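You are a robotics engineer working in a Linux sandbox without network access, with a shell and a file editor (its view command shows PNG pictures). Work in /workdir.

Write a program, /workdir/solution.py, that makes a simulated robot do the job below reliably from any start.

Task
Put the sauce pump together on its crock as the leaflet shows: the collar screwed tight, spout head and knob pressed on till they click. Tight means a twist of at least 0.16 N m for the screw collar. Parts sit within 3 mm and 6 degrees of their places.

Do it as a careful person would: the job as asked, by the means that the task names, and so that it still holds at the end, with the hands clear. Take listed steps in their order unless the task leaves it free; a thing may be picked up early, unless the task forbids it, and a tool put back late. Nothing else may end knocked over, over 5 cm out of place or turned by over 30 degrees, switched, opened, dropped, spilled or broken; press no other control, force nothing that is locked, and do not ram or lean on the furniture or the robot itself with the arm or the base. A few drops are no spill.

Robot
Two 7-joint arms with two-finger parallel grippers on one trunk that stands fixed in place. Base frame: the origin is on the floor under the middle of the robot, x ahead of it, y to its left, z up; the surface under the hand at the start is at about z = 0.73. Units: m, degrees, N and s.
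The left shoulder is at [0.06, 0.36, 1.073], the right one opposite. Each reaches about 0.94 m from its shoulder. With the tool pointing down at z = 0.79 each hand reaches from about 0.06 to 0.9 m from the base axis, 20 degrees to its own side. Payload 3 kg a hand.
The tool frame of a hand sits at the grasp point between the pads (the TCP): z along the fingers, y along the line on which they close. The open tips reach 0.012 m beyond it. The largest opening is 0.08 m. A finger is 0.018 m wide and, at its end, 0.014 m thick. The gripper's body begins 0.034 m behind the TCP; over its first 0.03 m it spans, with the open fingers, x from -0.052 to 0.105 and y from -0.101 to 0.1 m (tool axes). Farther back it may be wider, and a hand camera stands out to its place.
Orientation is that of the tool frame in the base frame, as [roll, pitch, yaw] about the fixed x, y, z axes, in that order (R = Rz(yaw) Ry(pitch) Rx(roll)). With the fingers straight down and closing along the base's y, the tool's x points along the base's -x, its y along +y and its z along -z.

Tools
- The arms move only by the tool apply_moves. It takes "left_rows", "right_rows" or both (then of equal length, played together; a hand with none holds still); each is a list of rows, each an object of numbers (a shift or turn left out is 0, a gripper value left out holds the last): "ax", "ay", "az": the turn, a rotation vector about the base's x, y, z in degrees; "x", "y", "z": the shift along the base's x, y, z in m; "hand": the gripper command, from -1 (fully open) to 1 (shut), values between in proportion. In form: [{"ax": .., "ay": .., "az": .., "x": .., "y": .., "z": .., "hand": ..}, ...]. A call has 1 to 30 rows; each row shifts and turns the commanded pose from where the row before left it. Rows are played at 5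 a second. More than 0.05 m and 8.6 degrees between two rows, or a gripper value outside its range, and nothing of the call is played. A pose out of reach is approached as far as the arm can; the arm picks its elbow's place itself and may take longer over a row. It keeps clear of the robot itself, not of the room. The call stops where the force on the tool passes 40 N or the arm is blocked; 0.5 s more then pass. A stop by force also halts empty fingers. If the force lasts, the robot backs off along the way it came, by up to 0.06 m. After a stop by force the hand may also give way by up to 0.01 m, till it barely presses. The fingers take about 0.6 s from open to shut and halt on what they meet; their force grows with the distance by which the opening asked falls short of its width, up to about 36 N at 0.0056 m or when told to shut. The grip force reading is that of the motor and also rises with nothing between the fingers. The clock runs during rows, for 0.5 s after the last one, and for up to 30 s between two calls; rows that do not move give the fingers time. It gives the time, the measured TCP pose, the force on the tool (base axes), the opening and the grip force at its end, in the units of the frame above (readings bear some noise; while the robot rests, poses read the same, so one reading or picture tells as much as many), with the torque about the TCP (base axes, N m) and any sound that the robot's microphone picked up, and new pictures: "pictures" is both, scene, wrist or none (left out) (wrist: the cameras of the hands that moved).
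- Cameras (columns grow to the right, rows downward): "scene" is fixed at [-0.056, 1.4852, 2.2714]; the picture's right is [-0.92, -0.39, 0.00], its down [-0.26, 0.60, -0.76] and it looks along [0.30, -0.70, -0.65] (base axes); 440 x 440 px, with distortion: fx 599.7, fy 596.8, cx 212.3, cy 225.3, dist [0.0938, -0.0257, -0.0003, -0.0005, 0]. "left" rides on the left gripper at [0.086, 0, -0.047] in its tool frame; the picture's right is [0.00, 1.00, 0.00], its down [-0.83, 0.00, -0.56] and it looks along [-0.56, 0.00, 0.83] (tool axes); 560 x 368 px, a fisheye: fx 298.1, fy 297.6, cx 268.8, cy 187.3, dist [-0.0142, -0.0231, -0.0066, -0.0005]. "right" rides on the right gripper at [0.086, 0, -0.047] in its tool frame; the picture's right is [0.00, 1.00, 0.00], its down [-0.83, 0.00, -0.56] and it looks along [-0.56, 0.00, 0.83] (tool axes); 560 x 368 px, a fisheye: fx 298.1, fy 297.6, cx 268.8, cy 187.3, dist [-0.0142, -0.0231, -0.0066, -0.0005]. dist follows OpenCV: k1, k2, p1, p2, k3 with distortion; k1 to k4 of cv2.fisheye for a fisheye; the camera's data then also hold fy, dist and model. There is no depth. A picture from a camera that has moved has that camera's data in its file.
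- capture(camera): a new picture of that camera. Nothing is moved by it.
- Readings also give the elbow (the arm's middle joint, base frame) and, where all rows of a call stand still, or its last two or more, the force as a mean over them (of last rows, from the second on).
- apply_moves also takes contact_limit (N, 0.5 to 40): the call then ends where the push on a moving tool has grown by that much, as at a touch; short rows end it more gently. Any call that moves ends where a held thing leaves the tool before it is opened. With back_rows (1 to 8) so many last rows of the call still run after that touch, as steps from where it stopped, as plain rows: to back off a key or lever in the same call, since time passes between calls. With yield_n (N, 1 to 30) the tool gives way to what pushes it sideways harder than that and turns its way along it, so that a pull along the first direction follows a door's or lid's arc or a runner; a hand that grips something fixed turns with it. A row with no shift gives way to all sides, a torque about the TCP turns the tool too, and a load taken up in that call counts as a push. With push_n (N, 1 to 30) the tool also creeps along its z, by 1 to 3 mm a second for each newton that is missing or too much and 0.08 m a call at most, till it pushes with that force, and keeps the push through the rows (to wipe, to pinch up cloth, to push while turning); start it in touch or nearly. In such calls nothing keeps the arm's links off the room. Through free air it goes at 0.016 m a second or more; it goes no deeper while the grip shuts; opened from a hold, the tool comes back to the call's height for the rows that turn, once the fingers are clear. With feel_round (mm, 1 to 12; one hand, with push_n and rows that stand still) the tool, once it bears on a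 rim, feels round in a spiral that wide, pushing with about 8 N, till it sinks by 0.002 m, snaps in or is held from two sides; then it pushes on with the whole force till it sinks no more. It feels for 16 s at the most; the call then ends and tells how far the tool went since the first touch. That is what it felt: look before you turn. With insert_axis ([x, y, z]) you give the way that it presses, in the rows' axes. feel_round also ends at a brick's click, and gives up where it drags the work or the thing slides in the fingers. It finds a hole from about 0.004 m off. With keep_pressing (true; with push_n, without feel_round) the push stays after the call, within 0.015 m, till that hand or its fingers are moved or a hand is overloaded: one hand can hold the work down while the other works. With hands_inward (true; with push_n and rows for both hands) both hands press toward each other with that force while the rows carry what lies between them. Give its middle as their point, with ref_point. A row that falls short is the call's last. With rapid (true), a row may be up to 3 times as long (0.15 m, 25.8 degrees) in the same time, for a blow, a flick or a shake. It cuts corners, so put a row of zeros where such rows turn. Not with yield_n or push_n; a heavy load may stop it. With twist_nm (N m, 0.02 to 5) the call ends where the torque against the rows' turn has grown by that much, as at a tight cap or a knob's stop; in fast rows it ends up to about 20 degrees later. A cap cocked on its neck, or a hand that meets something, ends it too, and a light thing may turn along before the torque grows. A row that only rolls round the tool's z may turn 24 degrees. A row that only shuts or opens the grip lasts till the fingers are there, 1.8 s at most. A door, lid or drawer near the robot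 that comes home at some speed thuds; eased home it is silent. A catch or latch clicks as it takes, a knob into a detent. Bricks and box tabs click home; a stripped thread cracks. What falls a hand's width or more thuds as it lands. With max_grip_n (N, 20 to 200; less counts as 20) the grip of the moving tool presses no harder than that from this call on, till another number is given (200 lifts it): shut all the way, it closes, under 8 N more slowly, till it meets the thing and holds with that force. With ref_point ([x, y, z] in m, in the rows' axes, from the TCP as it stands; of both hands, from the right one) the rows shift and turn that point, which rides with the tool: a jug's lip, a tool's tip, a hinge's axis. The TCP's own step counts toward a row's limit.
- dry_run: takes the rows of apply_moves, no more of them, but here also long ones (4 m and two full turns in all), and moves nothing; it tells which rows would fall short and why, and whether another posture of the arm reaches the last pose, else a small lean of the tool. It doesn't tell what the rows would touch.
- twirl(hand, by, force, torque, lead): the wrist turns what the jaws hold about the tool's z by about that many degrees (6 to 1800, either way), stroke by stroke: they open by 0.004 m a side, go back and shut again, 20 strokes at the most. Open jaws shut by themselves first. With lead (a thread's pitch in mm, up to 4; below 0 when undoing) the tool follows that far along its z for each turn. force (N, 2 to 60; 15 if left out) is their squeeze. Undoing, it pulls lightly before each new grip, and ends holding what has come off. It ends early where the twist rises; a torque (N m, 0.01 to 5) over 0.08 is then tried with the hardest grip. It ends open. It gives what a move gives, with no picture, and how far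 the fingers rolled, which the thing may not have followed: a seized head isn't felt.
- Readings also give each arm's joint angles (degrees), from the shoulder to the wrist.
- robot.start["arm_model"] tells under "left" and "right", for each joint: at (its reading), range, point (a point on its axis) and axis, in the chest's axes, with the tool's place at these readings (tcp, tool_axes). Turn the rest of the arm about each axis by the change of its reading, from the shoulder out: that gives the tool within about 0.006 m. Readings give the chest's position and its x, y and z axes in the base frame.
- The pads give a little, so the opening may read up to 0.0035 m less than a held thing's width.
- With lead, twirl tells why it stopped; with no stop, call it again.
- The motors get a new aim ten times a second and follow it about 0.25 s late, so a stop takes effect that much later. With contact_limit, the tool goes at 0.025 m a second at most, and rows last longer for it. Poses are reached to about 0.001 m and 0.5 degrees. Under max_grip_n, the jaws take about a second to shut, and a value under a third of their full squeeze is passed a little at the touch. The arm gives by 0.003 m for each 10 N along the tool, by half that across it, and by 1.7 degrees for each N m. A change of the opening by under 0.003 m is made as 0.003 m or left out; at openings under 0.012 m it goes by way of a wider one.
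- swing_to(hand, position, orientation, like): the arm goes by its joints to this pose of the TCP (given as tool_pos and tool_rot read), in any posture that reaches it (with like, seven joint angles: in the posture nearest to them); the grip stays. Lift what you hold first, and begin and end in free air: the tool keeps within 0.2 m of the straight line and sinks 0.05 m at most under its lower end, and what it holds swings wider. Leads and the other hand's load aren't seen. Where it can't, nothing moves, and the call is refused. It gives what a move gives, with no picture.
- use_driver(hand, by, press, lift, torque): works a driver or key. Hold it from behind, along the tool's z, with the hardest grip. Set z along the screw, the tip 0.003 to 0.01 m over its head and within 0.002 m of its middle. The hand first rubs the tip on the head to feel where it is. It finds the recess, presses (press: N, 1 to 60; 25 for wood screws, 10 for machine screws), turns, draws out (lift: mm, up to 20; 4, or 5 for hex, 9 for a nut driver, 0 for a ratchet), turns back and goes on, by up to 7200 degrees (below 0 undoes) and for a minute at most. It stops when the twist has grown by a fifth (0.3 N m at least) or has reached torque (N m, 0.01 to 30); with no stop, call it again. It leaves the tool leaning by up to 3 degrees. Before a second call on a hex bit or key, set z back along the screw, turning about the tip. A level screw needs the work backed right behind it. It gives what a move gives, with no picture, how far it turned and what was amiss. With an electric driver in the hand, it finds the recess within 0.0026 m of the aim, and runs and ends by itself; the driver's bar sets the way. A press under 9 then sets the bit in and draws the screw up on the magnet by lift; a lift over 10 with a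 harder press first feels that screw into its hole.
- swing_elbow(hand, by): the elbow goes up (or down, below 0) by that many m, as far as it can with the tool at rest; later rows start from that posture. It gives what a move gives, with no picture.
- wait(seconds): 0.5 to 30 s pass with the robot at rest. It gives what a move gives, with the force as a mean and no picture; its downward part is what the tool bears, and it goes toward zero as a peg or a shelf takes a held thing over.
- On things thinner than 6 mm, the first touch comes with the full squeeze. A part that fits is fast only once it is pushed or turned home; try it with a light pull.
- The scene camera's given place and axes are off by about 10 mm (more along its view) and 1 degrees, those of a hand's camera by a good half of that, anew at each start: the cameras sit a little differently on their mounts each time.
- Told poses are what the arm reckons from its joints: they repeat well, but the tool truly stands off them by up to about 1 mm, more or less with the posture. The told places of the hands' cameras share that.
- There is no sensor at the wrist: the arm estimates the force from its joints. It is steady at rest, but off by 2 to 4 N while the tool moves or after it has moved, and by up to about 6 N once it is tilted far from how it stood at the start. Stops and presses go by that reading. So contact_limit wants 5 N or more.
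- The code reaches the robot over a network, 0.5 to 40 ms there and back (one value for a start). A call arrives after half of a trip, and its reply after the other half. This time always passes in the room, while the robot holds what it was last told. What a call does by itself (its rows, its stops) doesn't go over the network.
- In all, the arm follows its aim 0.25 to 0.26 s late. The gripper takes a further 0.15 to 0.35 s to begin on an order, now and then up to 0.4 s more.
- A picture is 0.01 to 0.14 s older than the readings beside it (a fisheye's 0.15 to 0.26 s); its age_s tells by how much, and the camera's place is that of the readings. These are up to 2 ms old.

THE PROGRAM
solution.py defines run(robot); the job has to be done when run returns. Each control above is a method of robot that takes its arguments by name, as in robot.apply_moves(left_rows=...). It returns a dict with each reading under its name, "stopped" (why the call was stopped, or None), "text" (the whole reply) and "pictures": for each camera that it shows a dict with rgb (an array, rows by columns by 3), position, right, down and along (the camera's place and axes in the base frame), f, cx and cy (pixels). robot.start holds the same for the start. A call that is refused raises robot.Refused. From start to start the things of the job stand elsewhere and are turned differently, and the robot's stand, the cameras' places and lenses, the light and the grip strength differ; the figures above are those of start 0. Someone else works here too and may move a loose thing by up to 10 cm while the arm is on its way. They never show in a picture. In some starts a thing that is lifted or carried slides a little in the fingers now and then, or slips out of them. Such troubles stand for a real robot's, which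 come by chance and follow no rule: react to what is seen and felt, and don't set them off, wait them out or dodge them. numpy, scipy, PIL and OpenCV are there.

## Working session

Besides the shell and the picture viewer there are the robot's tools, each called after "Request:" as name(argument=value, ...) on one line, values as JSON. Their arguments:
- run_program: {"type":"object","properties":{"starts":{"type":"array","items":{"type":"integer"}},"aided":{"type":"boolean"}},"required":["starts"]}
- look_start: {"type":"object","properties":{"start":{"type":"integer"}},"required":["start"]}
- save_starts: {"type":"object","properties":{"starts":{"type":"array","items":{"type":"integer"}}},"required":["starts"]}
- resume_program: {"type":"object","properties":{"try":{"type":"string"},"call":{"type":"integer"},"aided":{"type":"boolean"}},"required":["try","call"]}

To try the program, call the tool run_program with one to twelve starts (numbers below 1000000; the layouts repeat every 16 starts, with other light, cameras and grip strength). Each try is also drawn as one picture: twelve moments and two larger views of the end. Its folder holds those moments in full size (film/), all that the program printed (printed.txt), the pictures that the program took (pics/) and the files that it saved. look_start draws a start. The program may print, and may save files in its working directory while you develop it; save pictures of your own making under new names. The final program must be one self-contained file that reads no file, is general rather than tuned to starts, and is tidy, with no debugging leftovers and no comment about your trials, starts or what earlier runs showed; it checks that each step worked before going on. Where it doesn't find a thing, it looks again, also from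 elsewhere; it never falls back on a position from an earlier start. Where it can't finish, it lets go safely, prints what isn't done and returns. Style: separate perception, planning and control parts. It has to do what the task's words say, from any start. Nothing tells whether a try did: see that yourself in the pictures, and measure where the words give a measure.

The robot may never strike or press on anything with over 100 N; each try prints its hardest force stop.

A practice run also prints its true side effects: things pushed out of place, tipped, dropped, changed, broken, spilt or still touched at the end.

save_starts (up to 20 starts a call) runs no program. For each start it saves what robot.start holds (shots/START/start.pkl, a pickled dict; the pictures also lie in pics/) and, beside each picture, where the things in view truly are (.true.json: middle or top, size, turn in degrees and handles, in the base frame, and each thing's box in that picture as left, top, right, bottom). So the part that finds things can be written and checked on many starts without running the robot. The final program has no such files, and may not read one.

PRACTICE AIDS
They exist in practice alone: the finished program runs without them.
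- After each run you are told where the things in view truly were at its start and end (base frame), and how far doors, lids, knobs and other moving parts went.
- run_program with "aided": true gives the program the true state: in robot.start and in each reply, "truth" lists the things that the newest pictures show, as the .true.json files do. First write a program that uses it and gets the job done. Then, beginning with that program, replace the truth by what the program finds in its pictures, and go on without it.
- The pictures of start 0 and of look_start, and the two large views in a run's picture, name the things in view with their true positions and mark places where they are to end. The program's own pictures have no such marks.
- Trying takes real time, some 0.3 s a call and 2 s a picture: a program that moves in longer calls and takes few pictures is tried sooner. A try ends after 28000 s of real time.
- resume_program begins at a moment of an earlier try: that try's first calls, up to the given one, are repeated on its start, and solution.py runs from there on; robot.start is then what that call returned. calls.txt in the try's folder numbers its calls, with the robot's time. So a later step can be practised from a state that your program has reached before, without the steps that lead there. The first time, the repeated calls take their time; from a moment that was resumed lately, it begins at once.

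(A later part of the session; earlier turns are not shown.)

```bash
cd /workdir; grep -n "bore" src/*.py; cat dev/lib.py | head -120
```

```text
src/d_find.py:202:def bore_sign(shape, barrel, view):
src/f_ctrl.py:217:        self.bore = None        # how strongly a part showed in the barrel before it was dropped in
src/f_ctrl.py:338:        trace("  bore", shape.name, round(float(bore_sign(shape, self.scene.fitted(BARREL), view)), 3))  # DEV
src/f_ctrl.py:339:        return bore_sign(shape, self.scene.fitted(BARREL), view)
src/f_ctrl.py:356:        if self.peer(step.shape) > self.bore + 0.09 if step.way == "drop" else self.shows_on_pump(step):
src/f_ctrl.py:625:                    self.bore = self.peer(step.shape)
import sys,glob,pickle,time,os
import numpy as np, cv2
ns={'__name__':'sol'}
import types
mod=types.ModuleType('sol'); sys.modules['sol']=mod
src=''.join(open(f).read() for f in sorted(glob.glob('/workdir/src/[a-y]_*.py')))
open('/tmp/sol_cat.py','w').write(src)
exec(compile(src,'/tmp/sol_cat.py','exec'),mod.__dict__)
globals().update({k:v for k,v in mod.__dict__.items() if not k.startswith('__')})
NAMES={'sauce crock':CROCK,'crock lid':LID,'pump barrel':BARREL,'valve ball':BALL,'pump spring':SPRING,'pump plunger':PLUNGER,'screw collar':COLLAR,'spout head':HEAD,'push knob':KNOB}
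def true_body(t):
    s=NAMES[t['name']]; p=np.array([*t['centre'][:2],t['foot_top_z'][0]]); R=turn('z',t['yaw']-90)
    if s is HEAD: p-=0.0325*R[:,0]
    return Body(s,p,R)
def rotm(r): return Rotation.from_euler('xyz',r,degrees=True).as_matrix()
def survey(f):
    d=pickle.load(open(f,'rb')); M={'left':Mount(),'right':Mount()}
    V=[View(v['pic'],M[v['arm']],np.array(v['pos']),rotm(v['rot']),v['width']) for v in d['views']]
    T={NAMES[t['name']].name:true_body(t) for t in d['truth'] if t['name'] in NAMES}
    return V,M,T,d
SURV=sorted(glob.glob('/workdir/runs/01[45]_*/survey.pkl'),key=lambda f:int(f.split('start')[1].split('/')[0]))
def draw(view,bodies,S=1,crop=None,col=(0,0,255),apart=3):
    im=cv2.resize(np.clip(view.rgb,0,255).astype('u1')[...,::-1],None,fx=S,fy=S,interpolation=cv2.INTER_CUBIC)
    m=cv2.resize(view.usable,None,fx=S,fy=S,interpolation=cv2.INTER_NEAREST); e=cv2.morphologyEx(m,cv2.MORPH_GRADIENT,np.ones((2,2)))>0; im[e]=(255,128,0)
    for b in bodies:
        for u in view.edges_of(b,apart,hiders=bodies)[1]:
            x,y=((u+.5)*S).astype(int)
            if 0<=x<im.shape[1] and 0<=y<im.shape[0]: im[y:y+1+(S>2),x:x+1+(S>2)]=col
    if crop is not None:
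        x0,y0,x1,y1=[int(c*S) for c in crop]; im=cv2.copyMakeBorder(im,600,600,600,600,0)[y0+600:y1+600,x0+600:x1+600]
    return np.ascontiguousarray(im[::-1,::-1])
def sheet(ims,cols,out='/workdir/view/a.png'):
    ims=list(ims)
    while len(ims)%cols: ims.append(np.zeros_like(ims[0]))
    cv2.imwrite(out,np.vstack([np.hstack(ims[i:i+cols]) for i in range(0,len(ims),cols)]))
BYNAME={s.name:s for s in SHAPES+(CROCK,)}
def stock(f):
    V,M,T,d=survey(f); m,b=pickle.load(open(f.replace('survey.pkl','stock.pkl'),'rb'))
    for k in M: M[k].__dict__.update(m[k])
    for v in V: v.update()
    return V,M,T,{n:Body(BYNAME[n],*x) for n,x in b.items()},d
def zoom(v,b,bodies,S=4,half=40):
    c=v.project(b.at(b.shape.height/2)); return draw(v,bodies,S,(int(c[0])-half,int(c[1])-half,int(c[0])+half,int(c[1])+half))
def inview(v,b):
    c=v.project(b.at(b.shape.height/2)); return 30<c[0]<530 and 20<c[1]<320 and v.usable[int(c[1]),int(c[0])]

def run_views(folder):
    out=[]
    with open(glob.glob(f'/workdir/runs/{folder}*')[0]+'/views.pkl','rb') as f:
        while True:
            try: d=pickle.load(f)
            except EOFError: break
            out.append(d)
    return out
def mkview(d,load=True):
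    m=Mount(); m.__dict__.update(d['mount']); h=d["held"]; return View(d["pic"],m,d["pos"],d["rot"],d["width"],Body(BYNAME[h[0]],d["pos"]+d["rot"]@h[1],d["rot"]@h[2]) if h and load else None)
def truths(d): return {NAMES[t['name']]:t for t in d['truth'] or [] if t['name'] in NAMES}
```

```bash
cd /workdir; cat src/a_head.py src/f_ctrl.py
```

```text
"""Puts the sauce pump together on its crock.

The file has four parts: the shapes of the pump's parts, perception (finding and measuring them in
the wrist pictures), planning (grasps that are in reach and clear of other things) and control
(arm motions and the assembly steps). Units are metres, degrees and newtons, in the base frame.
"""
import contextlib
import copy
import itertools
from dataclasses import dataclass, field, replace
from functools import cached_property
from operator import itemgetter

import cv2
import numpy as np
from scipy import ndimage
from scipy.spatial.transform import Rotation

TABLE = 0.73
UP = np.array([0.0, 0.0, 1.0])


def turn(axis, degrees):
    return Rotation.from_euler(axis, degrees, degrees=True).as_matrix()


def unit(v):
    return v / (np.linalg.norm(v, axis=-1, keepdims=True) + 1e-12)


def heading(v):
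    return float(np.degrees(np.arctan2(v[1], v[0])))


def angle_between(a, b):
    return float(np.degrees(np.arccos(np.clip(np.dot(a, b), -1.0, 1.0))))


def wrap(degrees):
    return (degrees + 180.0) % 360.0 - 180.0




# ======================================================================================
# Control
# ======================================================================================

class Setback(Exception):
    """Something went otherwise than planned, perhaps on the way to a pose."""

    def __init__(self, reason, pose=None):
        super().__init__(reason)
        self.pose = pose


class Moved(Setback):
    """A thing isn't where it was."""


def as_rows(steps):
    return [dict(zip(("x", "y", "z", "ax", "ay", "az"), map(float, step))) for step in steps]


def hand_command(opening):
    return 1 - 2 * min(opening, FULL_OPENING) / FULL_OPENING


class Arm:
    """One arm with its gripper and wrist camera."""
    STRAIGHT = [-20, -38, 0, 153, 0, 65, -20]

    def __init__(self, robot, side):
        self.robot, self.side, self.mount = robot, side, Mount()
        self.held = None    # the part between the fingers, in the tool frame
        self.grip, self.held_width, self.held_looks = None, 0.0, None
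        self.sounds = []
        self.read(robot.start)

    def read(self, reply):
        def get(name):
            return np.array(reply[f"{self.side}_{name}"])

        self.pos, self.rot = get("tool_pos"), Rotation.from_euler("xyz", get("tool_rot"), degrees=True).as_matrix()
        self.force, self.torque, self.opening = get("force"), get("ft_torque"), float(get("grip_width"))
        self.joints, self.reply = get("joint angles"), reply
        self.sounds += [line for line in reply.get("text", "").splitlines() if line.startswith("heard")]

    @property
    def pose(self):
        level, about = self.rot @ DOWN, yaw_for_roll(self.side, self.pos, self.joints[6])
        tilt = np.degrees(np.arctan2(-level[2, 0], level[2, 2]))
        return Pose(self.pos, about + wrap(heading(level[:, 1]) - 90 - about), tilt)

    @property
    def load(self):
        """Where the held part is, or None."""
        return self.held and Body(self.held.shape, self.pos + self.rot @ self.held.pos, self.rot @ self.held.rot)

    @property
    def twisted(self):
        """Whether the elbow has wandered aside, which narrows the reach."""
        return abs(self.joints[2]) > 35

    @property
    def clicked(self):
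        return any("snap" in line or "click" in line for line in self.sounds)

    def steps_through(self, poses):
        """The shifts and turns that lead from the present pose through the given ones."""
        return np.array([np.r_[b.pos - a.pos, Rotation.from_matrix(b.rot @ a.rot.T).as_rotvec(degrees=True)]
                         for a, b in zip([self] + poses, poses)])

    def reaches(self, poses):
        """Asks the robot whether the arm could go through at most thirty poses."""
        reply = self.robot.dry_run(**{f"{self.side}_rows": as_rows(self.steps_through(poses))})
        return "fall short" not in reply["text"]

    def play(self, rows, **options):
        """Plays rows; tells whether they all ran. Raises if the held part is lost on the way."""
        for start in range(0, len(rows), 30):
            self.read(self.robot.apply_moves(**{f"{self.side}_rows": rows[start:start + 30]}, **options))
            if self.held and (self.opening < self.held_width - 0.005 or "left the tool" in str(self.reply["stopped"])):
                trace("SLIP", self.load.pos, self.opening, self.held_width)  # DEV
                name, self.held = self.held.shape.name, None
                raise Setback(f"the {name} slipped out of the fingers")
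            if self.reply["stopped"]:
                return False
        return True

    def move(self, goal, step=0.04, via=(), opening=None, **options):
        """Goes to a pose, straight or by way of others; tells whether nothing stopped it."""
        corners = [self.pose, *via, goal]
        steps = self.steps_through([pose for a, b in zip(corners, corners[1:]) for pose in a.toward(b, step)])
        counts = 1 + (np.linalg.norm(steps[:, 3:], axis=1) / 8.5).astype(int)
        rows = as_rows(np.repeat(steps / counts[:, None], counts, axis=0))
        if opening is not None and not self.held:
            rows[0]["hand"] = hand_command(opening)
        return self.play(rows, **options)

    def go(self, goal, step=0.04, via=(), exact=True, **options):
        """Goes to a pose through what should be free air."""
        for attempt in range(3):
            if not self.move(goal, step, () if attempt else via, **options):
                raise Setback(f"the {self.side} arm was stopped: {self.reply['stopped']}", goal)
            if not exact or np.linalg.norm(self.pos - goal.pos) < 0.003 and abs(self.pose.yaw - goal.yaw) < 2:
                return
        raise Setback(f"the {self.side} arm doesn't reach {goal.pos.round(3)}", goal)

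    def straighten(self, goal):
        """Goes to a pose close by, into the posture with the elbow over the arm."""
        angles = Rotation.from_matrix(goal.rot).as_euler("xyz", degrees=True)
        trace("STRAIGHTEN", self.side, self.joints)  # DEV
        with contextlib.suppress(self.robot.Refused):
            self.read(self.robot.swing_to(hand=self.side, position=goal.pos.tolist(), orientation=angles.tolist(),
                                          like=self.STRAIGHT))
        trace("   to", self.joints, self.pos)  # DEV

    def rest(self, rows=2, **options):
        self.play([{"x": 0.0}] * rows, **options)

    def back_off(self, distance=0.06):
        self.move(self.pose.shifted(-distance * self.rot[:, 2]), step=0.01)

    def close_on(self, goal, width, depth, way=UP):
        """Slips the open fingers over a part, coming from one way, and closes them."""
        for distance in (depth + 0.006, 0.004):
            self.go(goal.shifted(distance * way), step=0.004, contact_limit=9)
        self.move(goal, step=0.004, contact_limit=9)
        self.shut(width)
        trace("  grip", self.opening, (self.pos - goal.pos).round(4) * 1000, self.force)  # DEV

    def shut(self, width):
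        """Closes the fingers on something that should be this wide."""
        self.play([{"hand": 1.0}])
        if abs(self.opening - width + 0.001) > 0.0035:
            raise Setback(f"the fingers closed to {self.opening:.4f} m instead of {width} m")

    def open(self, opening):
        self.held = None
        self.play([{"hand": hand_command(opening)}])

    def hold(self, body, grip):
        """Notes that the fingers have closed on a part, and how it looks there."""
        self.held, self.grip, self.held_width = in_tool(body, self.pos, self.rot), grip, self.opening
        self.held_looks = portrait(body, self.look())

    def look(self):
        """Takes a picture at rest, and again while the camera's exposure is coming down from a glare."""
        glare = 1.0
        for _ in range(4):
            self.rest(pictures="wrist")
            view = View(self.reply["pictures"][self.side], self.mount, self.pos, self.rot, self.opening, self.load)
            before, glare = glare, view.glare.mean()
            if not 0.15 < glare < before - 0.01:
                break
        if before < 1: trace("  glare", _, round(before, 2), round(glare, 2))  # DEV
        note_view(self)  # DEV
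        return view

    def snap(self, depth):
        """Presses down, at most so deep, till something clicks, then eases the push; tells whether it clicked."""
        rest, start, pressed = self.force, self.pos[2], 0.0
        while not self.clicked and pressed < 0.018 and start - self.pos[2] < depth:
            push = self.force - rest
            if push[2] > 30 or np.hypot(*push[:2]) > 12:
                break
            self.play([{"z": -0.001}])
            pressed += 0.001
        trace("  snap", self.sounds, round(pressed, 3), round(start - self.pos[2], 4), round(depth, 4), rest, self.force)  # DEV
        self.play([{"z": float(pressed - (start - self.pos[2])) / 4}] * 4)
        return self.clicked

    def bear_down(self, push, drawn_in):
        """Takes up a lasting push. The arm bows outward under a push, so it is drawn in by as much."""
        inward = unit((shoulder(self.side) - self.pos) * [1, 1, 0])
        self.play(as_rows(np.outer([0.5, 0.5, 0.0, 0.0, 0.0], drawn_in * inward)), push_n=push, keep_pressing=True)

    def stroke(self, free, most):
        """Turns the gripped collar clockwise, pressing so that the lid doesn't turn along: briskly for the
        free angle, then feeling the twist. Gives the angle turned and whether the collar came tight."""
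        press = {"push_n": 22, "keep_pressing": True}
        turned, twists, tight = 7.5 * int(np.clip(free, 0, most) / 7.5), [0.0], False
        self.bear_down(press["push_n"], 0.0018)
        self.play([{"az": -7.5}] * round(turned / 7.5), **press)
        yaws = [true_yaws()]  # DEV
        while turned + 6 <= most and not tight:
            angle = 3.0 if max(twists) > 0.22 else 6.0
            self.play([{"az": -angle}], **press)
            yaws.append(true_yaws())  # DEV
            turned += angle
            twists.append(self.torque[2])
            tight = sum(twists[-8:]) / 8 > 0.28 or sum(twists[-16:]) / 16 > 0.21
        trace("  stroke", round(free), turned, tight, self.pos[2], " ".join(f"{t * 100:.0f}" for t in twists[1:]))  # DEV
        trace("    yaws collar, lid, crock", *(" ".join(f"{a:.0f}" for a in row) + " |" for row in wrap(np.diff(yaws, axis=0).T)))  # DEV
        self.bear_down(1, -0.0018)
        return turned, tight


class Job:
    """Carries out the leaflet's steps, checking each, and starts a step anew after a setback."""
    STATIONS = ((0.52, 0.24, 15, 10), (0.72, 0.14, 18, 0), (0.66, 0.26, -80, 0),    # x, y, wrist roll, tilt
                (0.76, 0.24, -140, 0), (0.52, 0.0, 38, 10), (0.66, 0.02, 102, 0))
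    RETAKES = ((0.0, 0.0, 0, WORK_AREA), (-0.04, 0.04, -22, WORK_AREA), (-0.06, 0.14, -42, WIDE_AREA))
    PROBES = np.array([(0, 0), (0, 0), (1, 0), (-1, 0), (0, 1), (0, -1), (2, 0), (-2, 0)]) * 0.0013
    OVERHEAD = 1.0
    TRIES = 5

    def __init__(self, robot):
        self.arms = {side: Arm(robot, side) for side in SIDES}
        self.arm = self.arms["right"]
        self.scene = Scene()
        self.planner = Planner(self.scene)
        self.todo = list(STEPS)
        self.relayed, self.placed, self.snapped = set(), set(), set()
        self.room_made = False
        self.handled = None     # the part last touched, which may have fallen over
        self.offered = False    # whether the present step's part has been over the pump
        self.bore = None        # how strongly a part showed in the barrel before it was dropped in

    # ---- getting about

    def rise(self, least=0.0):
        pose = self.arm.pose
        height = max(self.planner.travel_height(pose, self.arm.held), least)
        if pose.pos[2] < height - 0.003:
            self.arm.move(pose.at_height(min(pose.pos[2] + 0.02, height)), step=0.01)
            self.arm.move(pose.at_height(height))

    def travel(self, goal, opening=None, exact=True):
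        """Brings the tool over a pose, clear of everything on the way."""
        self.rise()
        arm = self.arm
        goal = self.planner.over(goal, arm.held)
        arm.go(goal, via=self.planner.route(arm.side, arm.pose, goal, arm.held), exact=exact, opening=opening)

    def park(self):
        aside = Pose(np.array([0.38, 0.48 * SIDES[self.arm.side], 1.08]))
        self.rise(self.OVERHEAD - 0.02)
        self.travel(aside, FULL_OPENING, exact=False)
        if self.arm.twisted and not self.arm.held:
            self.arm.straighten(aside)

    def use(self, side):
        if side != self.arm.side or self.arm.twisted and not self.arm.held:
            self.park()
        self.arm = self.arms[side]
        return self.arm

    @property
    def holder(self):
        return next((arm for arm in self.arms.values() if arm.held), None)

    # ---- looking

    def look_at(self, point, azimuths, distance=CAMERA[0], tilts=(0, 15, -15), sides=None):
        sides = sides or sorted(SIDES, key=lambda side: side != self.arm.side)
        way = self.planner.looking(point, azimuths, sides, distance, tilts)
        if way is None:
            raise Setback(f"no camera gets a view of {point.round(3)}")
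        self.use(way[0])
        self.travel(way[1], FULL_OPENING)
        return self.arm.look()

    def overview(self, ahead, aside, swerve):
        """Pictures of the whole table from both cameras."""
        views = []
        for side in sorted(SIDES, key=lambda side: side == self.arm.side):
            self.use(side)
            for x, y, roll, tilt in self.STATIONS:
                station = np.array([x + ahead, SIDES[side] * (y + aside), self.OVERHEAD])
                self.travel(Pose(station, yaw_for_roll(side, station, roll + swerve), tilt), FULL_OPENING, exact=False)
                views.append(self.arm.look())
        return views

    def survey(self):
        """Finds the pump and the parts still to be fitted, looking again from other places if one is missing."""
        for *offsets, area in self.RETAKES:
            views, held = self.overview(*offsets), self.holder and self.holder.held.shape
            if self.offered and not held and self.scene.find_pump(views) > PRESENT:
                self.confirm(self.todo[0])
            shapes = [step.shape for step in self.todo if step not in self.placed and step.shape is not held]
            complete = self.scene.take_stock(views, shapes, area, self.handled)
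            for body in self.scene.bodies(): compare("survey", body)  # DEV
            if complete:
                self.offered = False
                return
        missing = [shape for shape in shapes if shape not in self.scene.loose] + [CROCK]
        raise Setback(f"the {missing[0].name} is nowhere to be seen")

    def check_loose(self, shape, views):
        """Measures a loose part in the newest picture, and in all of them if they agree."""
        before, others = self.scene.loose[shape], self.scene.bodies(without=shape)
< truncated lines 334-428 >
...name, transfer.side, round(yaw), tilt, round(transfer.cost), transfer.spot and transfer.spot.pos)  # DEV
        arm = self.use(transfer.side)
        views, body = [], self.scene.loose[shape]
        if shape is not BALL:    # it mirrors the table, so its outline shows only from close by
            views.append(self.look_at(body.middle, (yaw + 90, yaw - 90), 0.10, sides=[arm.side]))
            body = self.check_loose(shape, views)
        grasp = grasp_pose(grip, body, yaw, tilt)
        self.travel(grasp, grip.width + GRASP_SLACK)
        arm.go(grasp.shifted((headroom(body, grasp) + 0.025) * UP), step=0.015)
        views.append(arm.look())
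        body, self.handled = self.check_loose(shape, views), shape
        self.lower_around(grip, body, yaw, tilt)
        across = arm.rot[:, 1]
        del self.scene.loose[shape]
        arm.hold(body.shifted(across * np.dot(arm.pos - body.middle, across)), grip)
        self.rise()

    def put_down(self, spot, place):
        """Sets the held part down on a free spot of the table."""
        arm = self.arm
        self.travel(place)
        self.check_held(arm.look())
        pose = holding_pose(arm.held, spot.pos, place.yaw)
        arm.go(pose.shifted(0.025 * UP), step=0.02)
        arm.move(pose.shifted(-0.004 * UP), step=0.002, contact_limit=7)
        compare("  put down", arm.load)  # DEV
        self.scene.loose[spot.shape] = spot
        arm.open(arm.grip.width + GRASP_SLACK)
        self.rise()

    def hand_over(self):
        """Passes a part that was picked up fallen to the other hand, which takes it by its top."""
        giver, taker = sorted(self.arms.values(), key=lambda arm: arm is not self.holder)
        grip = TOP_GRIPS.get(giver.held.shape, giver.grip)
        for _ in range(2):
            self.check_held(giver.look())
            poses = meeting(giver.side, giver.grip, giver.held)
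            if poses is None:
                raise Setback(f"the other hand can't get at the {grip.shape.name}")
            self.travel(poses[0])
        goal, body, self.arm = poses[1].shifted(giver.pos - poses[0].pos), giver.load, taker
        trace("HANDOVER", poses, giver.joints); compare("  offered", body)  # DEV
        self.travel(goal.shifted(0.07 * body.axis), grip.width + GRASP_SLACK)
        try:
            taker.close_on(goal, grip.width, grip.shape.height - grip.tips, body.axis)
        except Setback:
            taker.open(grip.width + GRASP_SLACK)
            taker.back_off()
            raise
        taker.robot.capture(camera="scene"); trace("  taker", taker.joints)  # DEV
        giver.open(giver.opening + GRASP_SLACK)
        taker.hold(body, grip)
        giver.back_off()
        self.arm = giver

    def set_aside(self):
        """Stands the held part on a free spot."""
        if abs(upright_tilt(self.use(self.holder.side).held)) > STEEPEST:
            self.hand_over()
        arm = self.use(self.holder.side)
        way = self.planner.setting_aside(arm.side, arm.grip, arm.held)
        if way is None:
            raise Setback(f"there is no free spot for the {arm.held.shape.name}")
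        self.put_down(*way)

    def stand_up(self, step):
        """Picks up a part that has fallen over and stands it on the table again."""
        transfers = itertools.islice(self.planner.gatherings(step, self.arm.side), 12)
        transfer = next(filter(self.bears_out, transfers), None)
        if transfer is None:
            raise Setback(f"there is no clear way to pick up the {step.shape.name}")
        self.take(transfer)
        self.set_aside()

    def make_room(self):
        """Slides the empty crock a little by its wall, if the job can't well be done where it stands."""
        way = self.planner.making_room()
        if way:
            side, grasp, shift = way
            arm = self.use(side)
            self.travel(grasp, WALL_GRIP.width + GRASP_SLACK)
            self.check_pump(arm.look())
            self.lower_around(WALL_GRIP, self.scene.pump[0], grasp.yaw, grasp.tilt)
            self.room_made = True
            arm.go(arm.pose.shifted(shift), step=0.003)
            self.scene.pump = [self.scene.pump[0].shifted(shift)]
            arm.open(WALL_GRIP.width + GRASP_SLACK)
            self.rise()
            self.check_pump(arm.look())
        self.room_made = True

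    def bring_into_reach(self, step):
        """Moves a part over the table till it can well go onto the pump; gives the way to do that, or None."""
        if self.scene.loose[step.shape].fallen:
            self.stand_up(step)
        for _ in range(12):
            transfer = self.planner.transfer(step, self.arm.side, relay=step not in self.relayed)
            if transfer is None or not transfer.spot and (step is not self.todo[0] or self.bears_out(transfer)):
                return transfer
            if transfer.spot and self.bears_out(transfer):
                self.take(transfer)
                self.put_down(transfer.spot, transfer.place)
                self.relayed.add(step)
        return None

    def fetch(self, step):
        """Takes the step's part. Awkward parts are moved first, while the pump is still low."""
        for later in self.todo[1:] if step is LAST_LOW_STEP else ():
            self.bring_into_reach(later)
        transfer = self.bring_into_reach(step)
        if transfer is None:
            raise Setback(f"there is no clear way to take the {step.shape.name}")
        self.take(transfer)

    # ---- fitting

    def over_pump(self, step, yaw, height, offset=(0.0, 0.0)):
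        """The tool pose that holds the part over its guide, with its underside at this height."""
        place = self.scene.fitted(step.guide).pos * [1, 1, 0] + turn("z", yaw) @ [*offset, TABLE + height]
        return holding_pose(self.arm.held, place, yaw)

    def sight(self, doubt=0.001):
        view = self.arm.look()
        self.check_held(view, doubt)
        self.check_pump(view)

    def insert(self, step):
        """Lowers the held part into or onto the pump, probing round about if it catches on a rim, and lets go."""
        arm = self.use(self.holder.side)
        _, place = self.planner.fitting(arm.side, step, arm.held)
        if place is None:
            raise Setback(f"the {arm.side} arm can't bring the {step.shape.name} onto the pump")
        self.travel(place)
        self.offered = True
        self.sight()
        for attempt, offset in enumerate(self.PROBES):
            arm.go(self.over_pump(step, place.yaw, step.entry + 0.012), step=0.01)
            self.sight(0.0 if attempt else 0.001)
            arm.sounds.clear()
            for height in (0.006, 0.002):
                arm.move(self.over_pump(step, place.yaw, step.entry + height, offset), step=0.003, contact_limit=8)
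            depth = release_height(step, arm.held)
            goal = self.over_pump(step, place.yaw, depth - (0.0 if step.way == "drop" else 0.003), offset)
            trace("  aim", ((arm.pos - goal.pos) * 1000).round(1))  # DEV
            if arm.pos[2] - goal.pos[2] < 0.02 or arm.move(goal.shifted(0.012 * UP), step=0.004, contact_limit=8):
                arm.move(goal, step=0.002, contact_limit=8)
            height = arm.load.pos[2] - TABLE
            trace("  short", round((height - depth) * 1000, 1), arm.force, bool(arm.reply["stopped"]))  # DEV
            compare("  at", arm.load)  # DEV
            if height < depth + 0.003 and (step.way != "snap" or arm.snap(height - step.seat + 0.004)):
                self.snapped.add(step)
                arm.open(step.width + 0.010)
                return
            arm.move(arm.pose.at_height(self.over_pump(step, place.yaw, step.entry + 0.012).pos[2]), step=0.01)
        raise Setback(f"the {step.shape.name} doesn't go onto the {step.guide.name}")

    def adjust(self, step, twist):
        """Grips the pump's top part, presses it home if it hasn't clicked yet, and turns it."""
        way = self.planner.turning(step, twist, self.arm.side)
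        if way is None:
            raise Setback(f"no arm reaches the {step.shape.name} on the pump")
        side, grasp, twist = way
        trace("ADJUST", step.shape.name, side, grasp, twist)  # DEV
        arm = self.use(side)
        self.travel(grasp, step.width + GRASP_SLACK)
        self.check_pump(arm.look())
        body = self.scene.fitted(step.shape)
        self.lower_around(step, body, grasp.yaw, grasp.tilt)
        if step not in self.snapped:
            arm.sounds.clear()
            if not arm.snap(step.touch - step.seat + 0.004):
                raise Setback(f"the {step.shape.name} doesn't click")
            self.snapped.add(step)
        start = arm.pose
        for share in np.linspace(0, 1, 2 + int(abs(twist) / 45))[1:]:
            arm.move(grasp_pose(step, body, start.yaw + share * twist, start.tilt).at_height(start.pos[2]))
        arm.open(step.width + 0.010)
        self.rise()

    def align_spout(self, step):
        """Sees to it that the step's part has clicked and that the spout points over the label."""
        for _ in range(5):
            views, head = self.read_label(), self.scene.fitted(HEAD)
            views.append(self.look_at(head.at(0.05), (self.scene.label + 60, self.scene.label - 60)))
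            twist = wrap(self.scene.label - self.scene.measure_spout(views))
            compare(f"  twist {twist:.1f}", self.scene.fitted(HEAD))  # DEV
            if abs(twist) < 2.5 and step in self.snapped:
                return
            self.adjust(step, twist)
        raise Setback("the spout doesn't stay over the label")

    def screw(self, step):
        """Screws the collar down stroke by stroke, till it sits on its seat and feels tight."""
        side = self.planner.screwing()
        if side is None:
            raise Setback("no arm reaches the collar from above")
        arm, opening, grip_height, tight = self.use(side), step.width + GRASP_SLACK, None, False
        for _ in range(12):
            centre = self.scene.fitted(COLLAR).pos
            yaw = max(yaw_for_roll(side, centre, roll) for roll in (-150, 90))
            self.travel(Pose(centre, arm.pose.yaw if tight else yaw), opening)
            collar = self.follow_collar()
            left = collar.pos[2] - TABLE - step.seat
            if tight and left < 0.0015:
                return
            self.travel(Pose(collar.pos, yaw), opening)
            palm_on_rod = Pose(collar.pos, yaw).at_height(TABLE + step.entry - PALM_BEHIND)
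            arm.go(palm_on_rod.shifted(0.02 * UP), step=0.015)
            arm.go(palm_on_rod.shifted(0.008 * UP), step=0.004)
            if grip_height is None:
                arm.move(palm_on_rod.shifted(-0.004 * UP), step=0.001, contact_limit=6)
                grip_height = arm.pos[2] + 0.002
            arm.move(palm_on_rod.at_height(grip_height), step=0.002)
            arm.shut(step.width)
            turned, tight = arm.stroke(360 * (left - 0.0003) / THREAD_PITCH, 240)
            collar.pos[2] = max(collar.pos[2] - THREAD_PITCH * turned / 360, TABLE + step.seat)
            arm.open(opening)
        raise Setback("the collar doesn't come tight")

    def follow_collar(self):
        """Measures the pump anew. The collar's height is reckoned from its turns unless the picture says otherwise."""
        view = self.arm.look()
        self.check_pump(view)
        collar, (height, score) = self.scene.fitted(COLLAR), self.scene.measure_height([view])
        compare(f"  collar {score:.2f} reckoned {(collar.pos[2] - TABLE - 0.112) * 1000:.1f} seen {(height - TABLE - 0.112) * 1000:.1f}", collar)  # DEV
        if score > PRESENT and abs(height - collar.pos[2]) > 0.0016:
            collar.pos[2] = height
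        return collar

    # ---- the whole job

    def carry_out(self, step):
        if not self.room_made:
            self.make_room()
        if step not in self.placed:
            if not self.holder:
                if step.shape is HEAD:
                    self.read_label()
                if step.way == "drop":
                    self.bore = self.peer(step.shape)
                self.snapped.discard(step)
                self.fetch(step)
            self.insert(step)
            if not self.confirm(step):
                raise Setback(f"the {step.shape.name} doesn't show on the pump")
        if step.way == "screw":
            self.screw(step)
        elif step.way == "snap":
            self.align_spout(step)

    def recover(self, setback):
        """Gets clear and takes stock anew. A held part goes back onto the table unless only the scene changed."""
        if getattr(setback, "pose", None):
            self.planner.shunned.append((self.arm.side, setback.pose, 40))
        if not self.arm.held:
            self.arm.open(self.arm.opening + 0.010)
        self.rise(self.OVERHEAD - 0.02)
        self.survey()
        if self.holder and not (isinstance(setback, Moved) and self.holder.grip is self.todo[0]):
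            self.set_aside()

    def let_go(self):
        """Stands a held part on the table or, failing that, lowers it as it is till it touches."""
        if self.holder and self.attempt(self.set_aside) and self.holder:
            arm = self.use(self.holder.side)
            spot = next(self.planner.free_spots(arm.held.shape), None)
            if spot:
                self.travel(Pose(spot.pos, yaw_for_roll(arm.side, spot.pos, -30)), exact=False)
            arm.move(arm.pose.at_height(TABLE + 0.015), step=0.004, contact_limit=8)
        self.arm.open(self.arm.opening + 0.010)

    def attempt(self, action, *arguments):
        """Runs an action; gives what went wrong, if anything: a setback, a refusal or a picture beyond measuring."""
        try:
            action(*arguments)
        except (Setback, self.arm.robot.Refused, ValueError, cv2.error) as setback:
            print("Setback:", setback)
            trace("SETBACK", setback, "" if isinstance(setback, Setback) else __import__("traceback").format_exc())  # DEV
            self.arm.robot.capture(camera="scene"); self.arm.robot.capture(camera=self.arm.side); show_truth()  # DEV
            return setback
        return None

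    def run(self):
        """Does the steps in order and gets the hands clear; gives the steps that aren't done."""
        setback, setbacks = None, 0
        while self.todo and setbacks < self.TRIES:
            if setback or not self.scene.pump:
                setback = self.attempt(self.recover, setback)
            setback = setback or self.attempt(self.carry_out, self.todo[0])
            setbacks = setbacks + 1 if setback else 0
            if not setback:
                self.todo.pop(0)
        self.attempt(self.let_go)
        self.attempt(self.park)
        return self.todo


def run(robot):
    robot = recorded(robot)  # DEV
    left = Job(robot).run()
    print("Not done: " + ", ".join(step.shape.name for step in left) if left else "The pump is put together.")
```

```bash
cd /workdir; cat src/d_find.py
```

```text
WORK_AREA = ((0.42, 0.94), (-0.44, 0.44))
WIDE_AREA = ((0.34, 1.00), (-0.56, 0.56))
CONE = Shape("cone", tubes=((0.017, 0.020, 0.015, 0.027), (0.053, 0.055, 0.0, 0.001)))
PRESENT, CERTAIN = 0.40, 0.47


def off_colour(body, views, others):
    """How far the body's tint and shade in the pictures are from its shape's."""
    (low, high), (tint, shade) = body.shape.tint, colouring(body, views, others)
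    return max(low - tint, tint - high, 0.0), abs(shade - body.shape.shade)


def likeness(body, views, others=()):
    """How much the pictures look like this body at this pose: about 0.3 where it isn't, 0.7 where it is."""
    edges = (match(body, views, hiders=others)[0] + quality(body, views, others)) / 2
    return edges - 1.5 * off_colour(body, views, others)[0]


def columns(bodies):
    """Upright columns (x, y, radius, top) that stand on the table and together cover the bodies."""
    tops = {}
    for middle, radius, normal in itertools.chain.from_iterable(body.beads() for body in bodies):
        key = (round(middle[0], 3), round(middle[1], 3), radius)
        tops[key] = max(tops.get(key, 0.0), middle[2] + radius * np.hypot(*normal[:2]))
    return np.array([key + (top,) for key, top in tops.items()]).reshape(-1, 4)


def gap(points, solids):
    """How far each point is from the nearest of the columns; below zero inside."""
    aside = np.hypot(points[:, :1] - solids[:, 0], points[:, 1:2] - solids[:, 1]) - solids[:, 2]
    above = points[:, 2:] - solids[:, 3]
    outside = np.hypot(np.maximum(aside, 0.0), np.maximum(above, 0.0))
    return (outside + np.minimum(np.maximum(aside, above), 0.0)).min(1, initial=1.0)


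def bare_table(views, bodies, grid):
    """Tells for each point of a grid whether bare table shows there in a fair share of the pictures."""
    bare, seen = np.zeros((2,) + grid.shape[:2])
    for view in views:
        pixels = view.project(grid)
        visible = sample(view.usable * view.clear_of(bodies), pixels, cv2.INTER_NEAREST) > 0
        visible &= unit(view.eye - grid)[..., 2] > 0.45
        green = sample(view.green, pixels, cv2.INTER_NEAREST) > 0
        bare += visible & green
        seen += visible & (green | (sample(view.rgb, pixels).max(2) < 248))
    return bare >= np.maximum(1, 0.4 * seen)


def oddness(body, views, others):
    """What speaks against a standing find: a wrong colour, or no bare table round it."""
    bare = bare_table(views, others + [body], ring(body.pos, body.shape.radius + 0.012, UP)[None]).mean()
    off_tint, off_shade = off_colour(body, views, others)
    return 1.5 * off_tint + max(off_shade - 0.3, 0.0) + max(0.4 - bare, 0.0)


def find_standing(shape, views, others, area):
    """The likeliest pose of a part that stands on bare table, with its likeness."""
    fields, solids, found = [view.field(others) for view in views], columns(others), [(0.0, None)]
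    for _, body in scan(on_table(shape, UP), views, fields, area, round_only=True):
        if shape.spout:
            body = max((body.spun(a) for a in range(0, 360, 5)),
                       key=lambda spun: match(spun, views, fields, pixels_apart=6)[0])
        fit([resting(body)], views, (3, 2, 1.5), others)
        score = likeness(body, views, others)
        if shape is LID and measure_resting(Body(CONE, body.pos), views, others)[0] > score:
            continue
        if gap(body.middle[None], solids)[0] > 0.005:
            found.append((score - oddness(body, views, others), body))
    trace("cands", shape.name, [round(float(s), 2) for s, _ in sorted(found, key=lambda f: -f[0])[:3]])  # DEV
    return max(found, key=itemgetter(0))


def new_things(views, earlier, bodies):
    """Places with edges that are neither the bodies' nor in earlier pictures from the same stations."""
    grid = table_grid(WIDE_AREA, 0.002) + 0.015 * UP
    gained, seen = np.zeros((2,) + grid.shape[:2])
    for view, old in itertools.product(views, earlier):
        if np.linalg.norm(view.told_eye - old.told_eye) < 0.01:
            now = view.field() * cv2.erode(view.clear_of(bodies), np.ones((13, 13)))[..., None]
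            now, before = sample(now, view.project(grid)), old.field()
            before = cv2.dilate(np.linalg.norm(before[..., :2], axis=2) + 1 - before[..., 2], np.ones((5, 5)))
            gain = np.linalg.norm(now[..., :2], axis=2) - sample(before, old.project(grid)) - 0.2
            weight = unit(view.eye - grid)[..., 2] ** 2
            gained += weight * np.maximum(gain, 0.0)
            seen += weight * now[..., 2]
    news = ndimage.gaussian_filter(gained / (seen + 0.5), 7)
    peaks = (news == ndimage.maximum_filter(news, 41)) & (news > 0.01)
    trace("news", [(p[:2].round(2).tolist(), round(float(s), 3)) for s, p in sorted(zip(news[peaks], grid[peaks]), key=lambda x: -x[0])[:5]])  # DEV
    return list(grid[peaks][np.argsort(-news[peaks])[:4]])


def find_dropped(shape, views, others, places):
    """The likeliest pose of a part that has come to rest in any way near one of the places, with its likeness."""
    reach, solids, found = 0.06 if shape.spout else 0.02 + shape.height / 3, columns(others), [(0.0, None)]
    for place in places:
        near = sorted(views, key=lambda view: -unit(place - view.eye) @ (view.axes[2] - UP))[:7]
        fields, area = [view.field(others) for view in near], [(x - reach, x + reach) for x in place[:2]]
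        peaks = [scan(body, near, fields, area, tile=50)[0] for body in rest_poses(shape)]
        peaks = [(score, body) for score, body in peaks if gap(body.middle[None], solids)[0] > 0.005]
        for _, body in sorted(peaks, key=itemgetter(0), reverse=True)[:12]:
            spread = np.array([0.02, 0.02, 0.003, 0.1, 0.1, 0.3])
            fit([Unknown(body, spread, pivot=body.middle)], views, (4, 3, 2, 1.5), others)
            doubt = min(8 * abs(body.bottom - TABLE), 0.04) + max(off_colour(body, views, others)[1] - 0.6, 0.0)
            found.append((likeness(body, views, others) - doubt, body))
    trace("dropped", shape.name, [(round(float(s), 2), b.middle.round(3).tolist(), round(b.lean), round(b.heading)) for s, b in sorted(found[1:], key=lambda f: -f[0])[:40:4][:4]])  # DEV
    return max(found, key=itemgetter(0))


def best_shift(body, views, hiders, radius, cell=0.0015):
    """The level shift within a radius that brings the body's edges best onto the pictures'."""
    steps = np.arange(-radius, radius + cell / 2, cell)
    shifts = np.array([[x, y, 0.0] for x in steps for y in steps])
    score = match(body, views, None, shifts, pixels_apart=5, hiders=hiders)
    return shifts[np.argmax(score - 0.03 * np.linalg.norm(shifts, axis=1) / radius)]


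def measure_resting(body, views, others):
    """A closer measurement of a part on the table that is about where it was, with its likeness."""
    tries = [body.shifted(shift) for shift in (0.0, best_shift(body, views, others, 0.009))]
    for found in tries:
        fit([resting(found, 0.0005)], views, (4, 3, 2, 1.5), others)
    return max(((likeness(found, views, others), found) for found in tries), key=itemgetter(0))


def portrait(body, view):
    """The held part's edges just where this picture shows them, laid onto its surface."""
    view = view.unmasked()
    area = np.zeros_like(view.usable)
    cv2.fillConvexPoly(area, cv2.convexHull(np.round(view.project(body.surface())).astype(np.int32)), 1)
    grey = view.tone.mean(2)
    gx, gy = ((cv2.Scharr(grey, -1, *order) * 10).astype(np.int16) for order in ((1, 0), (0, 1)))
    ridges = cv2.Canny(gx, gy, 400 * view.faint, 600 * view.faint, L2gradient=True) > 0
    rows, columns = np.nonzero(ridges & (cv2.dilate(area, np.ones((7, 7))) * view.usable > 0))
    rows, columns = (index[::1 + len(index) // 900] for index in (rows, columns))
    rays = view.rays(np.stack([columns, rows], 1).astype(float))
    steps = view.eye + np.arange(0.04, 0.23, 0.001)[:, None, None] * rays
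    hits, near = body.contains(steps, 0.0006), (steps - view.tool_pos) @ view.tool_rot
    fingers = np.any([np.all((near > np.min(box, 1) - 0.0005) & (near < np.max(box, 1) + 0.0005), -1)
                      for box in finger_boxes(view.opening + 0.003)], 0)
    first = (hits | fingers).argmax(0), np.arange(len(rays))
    angle = np.arctan2(*view.directions[rows, columns].T[::-1]) / 2
    tangents = np.stack([-np.sin(angle), np.cos(angle)], 1) @ view.axes[:2]
    marks = body.local(steps[first][hits[first]]), (tangents @ body.rot)[hits[first]]
    points, normals, offsets, _ = edge_offsets(view, replace(body, shape=replace(body.shape, marks=marks)), 1, ())
    slopes = view.slopes(points, normals)
    points = points + slopes * (offsets / (slopes ** 2).sum(1))[:, None]
    return replace(body.shape, marks=(body.local(points), unit(np.cross(slopes, points - view.eye)) @ body.rot))


def measure_held(body, looks, view):
    """Measures a part between the fingers, which may have slid or swung there, with the share of edges found."""
    view = view.unmasked()
    pads, edge_field = view.tool_pos + view.tool_rot @ PAD_MIDDLE, [view.field()]
    slides = np.array([[x, 0.0, z] for x in np.arange(-10, 11) for z in np.arange(-6, 21)]) / 1000
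    tries = [(1.0, replace(body, shape=looks))]
    for swing in range(-30, 31, 2) if looks.tubes else [0]:
        swung = tries[0][1].turned(view.tool_rot @ turn("y", swing) @ view.tool_rot.T, pads)
        score = match(swung, [view], edge_field, slides @ view.tool_rot.T)
        score -= 5 * np.linalg.norm(slides, axis=1) + 0.003 * abs(swing)
        tries.append((score.max(), swung.shifted(view.tool_rot @ slides[score.argmax()])))
    results = []
    spread = [0.0005, 0.0002, 0.001, 0.002, 0.02, 0.03 if looks.spout else 1e-4]
    for _, found in sorted(tries, key=itemgetter(0), reverse=True)[:5]:
        found = found.shifted(0.0)
        fit([Unknown(found, np.array(spread), view.tool_rot, pads)], [view], (2, 1.5, 1.5))
        score = quality(found, [view])
        doubt = min(30 * np.linalg.norm(found.pos - body.pos), 0.08)
        results.append((score - doubt, score, replace(found, shape=body.shape)))
    return max(results, key=itemgetter(0))[1:]


def find_label(crock, views, hiders, half_width=47.5):
    """The heading of the crock's dark label, and how clearly its side edges were seen."""
    angles = np.arange(0, 360, 0.5)
    normals = np.stack([np.cos(np.radians(angles)), np.sin(np.radians(angles)), 0 * angles], 1)
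    heights = np.array([0.040, 0.044, 0.055, 0.072, 0.074, 0.026, 0.030, 0.084, 0.090])
    wall = crock.pos + (CROCK.radius + 0.0005) * normals + heights[:, None, None] * UP
    dark, steps, weights = np.zeros((3, len(angles)))
    for view in views:
        pixels = view.project(wall)
        seen = sample(view.usable, pixels, cv2.INTER_NEAREST) > 0
        for other in hiders:
            seen &= ~other.hides(view.eye, wall.reshape(-1, 3)).reshape(seen.shape)
        facing = (unit(view.eye - wall[2]) * normals).sum(1)
        weight = np.clip(facing - 0.15, 0.0, 0.3) / 0.3 * ndimage.minimum_filter1d(seen.all(0), 9, mode="wrap")
        light = sample(view.light, pixels)
        darkness = np.clip(light[5:].mean(0) - light[:5].mean(0), -0.2, 1.2)
        dark += weight * darkness
        steps += weight * 8 * ndimage.gaussian_filter1d(darkness, 3, order=1, mode="wrap")
        weights += weight
    half = int(2 * half_width)
    cover = ndimage.uniform_filter1d((dark - 0.3 * weights) / (weights + 0.2), 2 * half + 1, mode="wrap")
    steps = steps / np.maximum(weights, 1.0)
    edges = np.roll(steps, half) - np.roll(steps, -half)
    near = np.abs(wrap(angles - angles[cover.argmax()])) < 15
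    best = np.argmax(np.where(near, edges, -np.inf))
    return float(wrap(angles[best])), float(edges[best])


def bore_sign(shape, barrel, view):
    """How strongly a picture down the barrel shows the ball, as a light disc, or the spring,
    as a ring of glints that covers the barrel's dark floor."""
    circle = unit(ring(np.zeros(3), 0.04, UP))
    offsets = np.array([[x, y, 0.0] for x, y in itertools.product(np.linspace(-0.0025, 0.0025, 13), repeat=2)])

    def light(height, radius):
        return sample(view.light, view.project(barrel.at(height) + offsets[:, None] + radius * circle))

    if shape is BALL:
        middle = (light(0.004, 0.0148) - light(0.004, 0.0128)).mean(1).argmax()
        return np.median((light(0.012, 0.0058) - light(0.012, 0.0095))[middle])
    glints = np.clip(light(0.084, 0.0115) - np.maximum(light(0.084, 0.0101), light(0.084, 0.0129)), 0.0, 0.3)
    floor = np.median(light(0.004, 0.016) - light(0.004, 0.012), 1)
    return 2 * glints.mean(1).max() - 0.25 * floor.max()


class Clutter:
    """Where the table isn't bare, apart from the pump's parts. Such things are taken to be low at
    their edges and to rise inward, like the leaflets."""
    AREA, CELL, EDGE_HEIGHT = ((0.30, 1.16), (-0.62, 0.62)), 0.004, 0.035

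    def __init__(self, views, bodies):
        grid = table_grid(self.AREA, self.CELL)
        free = np.all([bare_table(views, bodies, grid + lift * UP) for lift in (0.0, 0.025)], 0)
        free = ndimage.binary_opening(free, iterations=2)
        free |= (gap(grid.reshape(-1, 3), columns(bodies)) < 0.016).reshape(free.shape)
        free |= ~ndimage.binary_opening(~free)
        self.room = ndimage.distance_transform_edt(free) * self.CELL
        free |= (np.cumsum(free, 0) == 0) & free.any(0)
        self.edge = (ndimage.distance_transform_edt(free) - ndimage.distance_transform_edt(~free)) * self.CELL

    def lookup(self, values, points):
        cells = (points[:, :2] - [low for low, _ in self.AREA]) / self.CELL
        return ndimage.map_coordinates(values, cells.T, order=1, mode="nearest")

    def room_at(self, points):
        """How far the bare table reaches round each point."""
        return self.lookup(self.room, points)

    def nearness(self, points):
        """How far the low points keep from the things, and how deep any point may lie in them."""
        edge, height = self.lookup(self.edge, points), points[:, 2] - TABLE
        depth = np.minimum(self.EDGE_HEIGHT - 1.5 * edge, 0.28) - height
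        return edge[height < self.EDGE_HEIGHT].min(initial=1.0), depth[edge < 0].max(initial=0.0)


class Scene:
    """What is known of the table: the pump so far (crock first), the loose parts and the clutter."""

    def __init__(self):
        self.pump, self.loose, self.clutter = [], {}, None
        self.label = 0.0
        self.first_views = []   # the first pictures that showed all parts; the cameras are calibrated by them
        self.changes = []       # places where later pictures showed something that those don't

    def bodies(self, without=None):
        return [body for body in self.pump + list(self.loose.values()) if body.shape is not without]

    def fitted(self, shape):
        return next(body for body in self.pump if body.shape is shape)

    def whole_pump(self):
        """The round parts of the pump so far as one body."""
        crock = self.pump[0]
        tubes = [(inner, outer, bottom + body.pos[2] - crock.pos[2], top + body.pos[2] - crock.pos[2])
                 for body in self.pump for inner, outer, bottom, top in body.shape.tubes]
        return Body(Shape("pump", tubes=tuple(tubes), tint=(-1.0, 1.0)), crock.pos)

    def calibrate(self, views, bodies, reaches):
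        fit([resting(body) for body in bodies], views, reaches, calibrate=True)

    def first_calibration(self, views):
        """Finds the two most distinct parts with the cameras as told, and corrects the mounts by them."""
        mounts, landmarks = {id(view.mount): view.mount for view in views}.values(), []
        for mount in mounts:
            mount.error, mount.spread = Mount().error, Mount().spread
        for view in views:
            view.update()
        for shape in (CROCK, COLLAR):
            fields = [view.field(landmarks) for view in views]
            landmarks.append(scan(Body(shape, TABLE * UP), views, fields, WORK_AREA, slack=0.009)[0][1])
        self.calibrate(views, landmarks, (12, 10, 8, 6, 4, 3, 2))
        self.pump = landmarks[:1]
        for mount in mounts:
            mount.spread = np.array([0.001] * 3 + [0.004] * 3)
            learn_table_hue(mount, views)
        for view in views:
            view.update()

    def take_stock(self, views, shapes, area, handled=None):
        """Finds the pump and the given loose parts anew in pictures of the whole table; tells if it found all."""
        self.loose, doubtful = {}, {}
        if not self.first_views:
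            self.first_calibration(views)
        pump_found = self.find_pump(views) > PRESENT
        for shape in (shape for shape in SHAPES if shape in shapes):
            score, body = find_standing(shape, views, self.bodies(), area)
            if self.first_views and (score < CERTAIN or shape is handled):
                doubtful[shape] = score, body
            elif score > PRESENT:
                self.loose[shape] = body
                if not self.first_views:
                    self.calibrate(views, self.bodies(), (4, 3, 2, 1.5))
        for shape, (score, body) in doubtful.items():
            self.changes = new_things(views, self.first_views, self.bodies()) or self.changes
            places = self.changes + ([body.middle] if score > PRESENT else [])
            dropped = find_dropped(shape, views, self.bodies(), places)
            score, body = dropped if dropped[0] > score + 0.02 else (score, body)
            if score > PRESENT:
                self.loose[shape] = body
        self.clutter = Clutter(views, self.bodies())
        self.label = find_label(self.pump[0], views, self.loose.values())[0]
        complete = pump_found and len(self.loose) == len(shapes)
        if complete and not self.first_views:
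            self.first_views = views
        return complete

    def find_pump(self, views):
        """Searches the work area for the pump and measures it; tells its likeness."""
        whole = self.whole_pump()
        _, found = scan(whole, views, [view.field() for view in views], WORK_AREA)[0]
        self.pump = [body.shifted(found.pos - whole.pos) for body in self.pump]
        return self.measure_pump(views)

    def measure_pump(self, views):
        """Measures the pump, which is about where it was, each part from the one below; tells its likeness."""
        hiders, whole = list(self.loose.values()), self.whole_pump()
        whole = whole.shifted(best_shift(whole, views, hiders, 0.009))
        fit([resting(whole, 0.0005)], views, (4, 3), hiders)
        score = likeness(whole, views, hiders)
        if score > PRESENT:
            self.pump = [body.shifted((whole.pos - body.pos) * [1, 1, 0]) for body in self.pump]
            for i, body in enumerate(self.pump):
                shift = self.off_centre(body, views, hiders + self.pump[:i] + self.pump[i + 1:])
                self.pump[i:] = [upper.shifted(shift) for upper in self.pump[i:]]
        return score

    @staticmethod
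    def off_centre(body, views, hiders):
        """How far a part of the pump sits off the middle, within its play; also measures a spout's heading."""
        found = body.shifted(best_shift(body, views, hiders, body.shape.play, body.shape.play / 3))
        spread = [0.0005, 0.0005, 0.0002, 1e-4, 1e-4, 0.1 if body.shape.spout else 1e-4]
        fit([Unknown(found, np.array(spread))], views, (3, 2, 1.5) if body.shape.spout else (1.5, 1.5), hiders)
        shift, body.rot = (found.pos - body.pos) * [1, 1, 0], found.rot
        return unit(shift) * min(np.linalg.norm(shift), body.shape.play)

    def measure_height(self, views):
        """Measures how high the pump's newest part sits, taking it to be centred; also tells its likeness."""
        body, others = self.pump[-1], self.bodies(without=self.pump[-1].shape)
        lifts = np.arange(-0.012, 0.0121, 0.0005)[:, None] * UP
        score = match(body, views, None, lifts, hiders=others) - 5 * np.abs(lifts[:, 2])
        found = body.shifted(lifts[score.argmax()])
        fit([Unknown(found, np.array([0.0005, 0.0005, 0.003, 1e-4, 1e-4, 1e-4]))], views, (2, 1.5), others)
        return found.pos[2], likeness(found, views, others)

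    def measure_spout(self, views):
        """Measures the heading of the spout on the pump."""
        head, others, fields = self.fitted(HEAD), self.bodies(without=HEAD), [view.field() for view in views]
        found = max((head.spun(degrees) for degrees in range(0, 360, 3)),
                    key=lambda spun: match(spun, views, fields, pixels_apart=5, hiders=others)[0])
        fit([Unknown(found, np.array([0.0005, 0.0005, 0.0005, 1e-4, 1e-4, 0.1]))], views, (3, 2, 1.5), others)
        head.rot = found.rot
        return head.heading

    def note_fitted(self, body, views, leeway):
        """Adds a part to the pump if the pictures show it there, at about its height; tells whether they do."""
        before, self.pump = self.pump, self.pump + [body]
        if self.measure_pump(views) > PRESENT:
            if body.shape.spout:
                self.measure_spout(views)
            height, score = self.measure_height(views)
            compare(f"  seated {score:.2f} dz {(height - body.pos[2]) * 1000:.1f}", self.pump[-1])  # DEV
            if score > CERTAIN and abs(height - body.pos[2]) < leeway:
                return True
        self.pump = before
        return False
```

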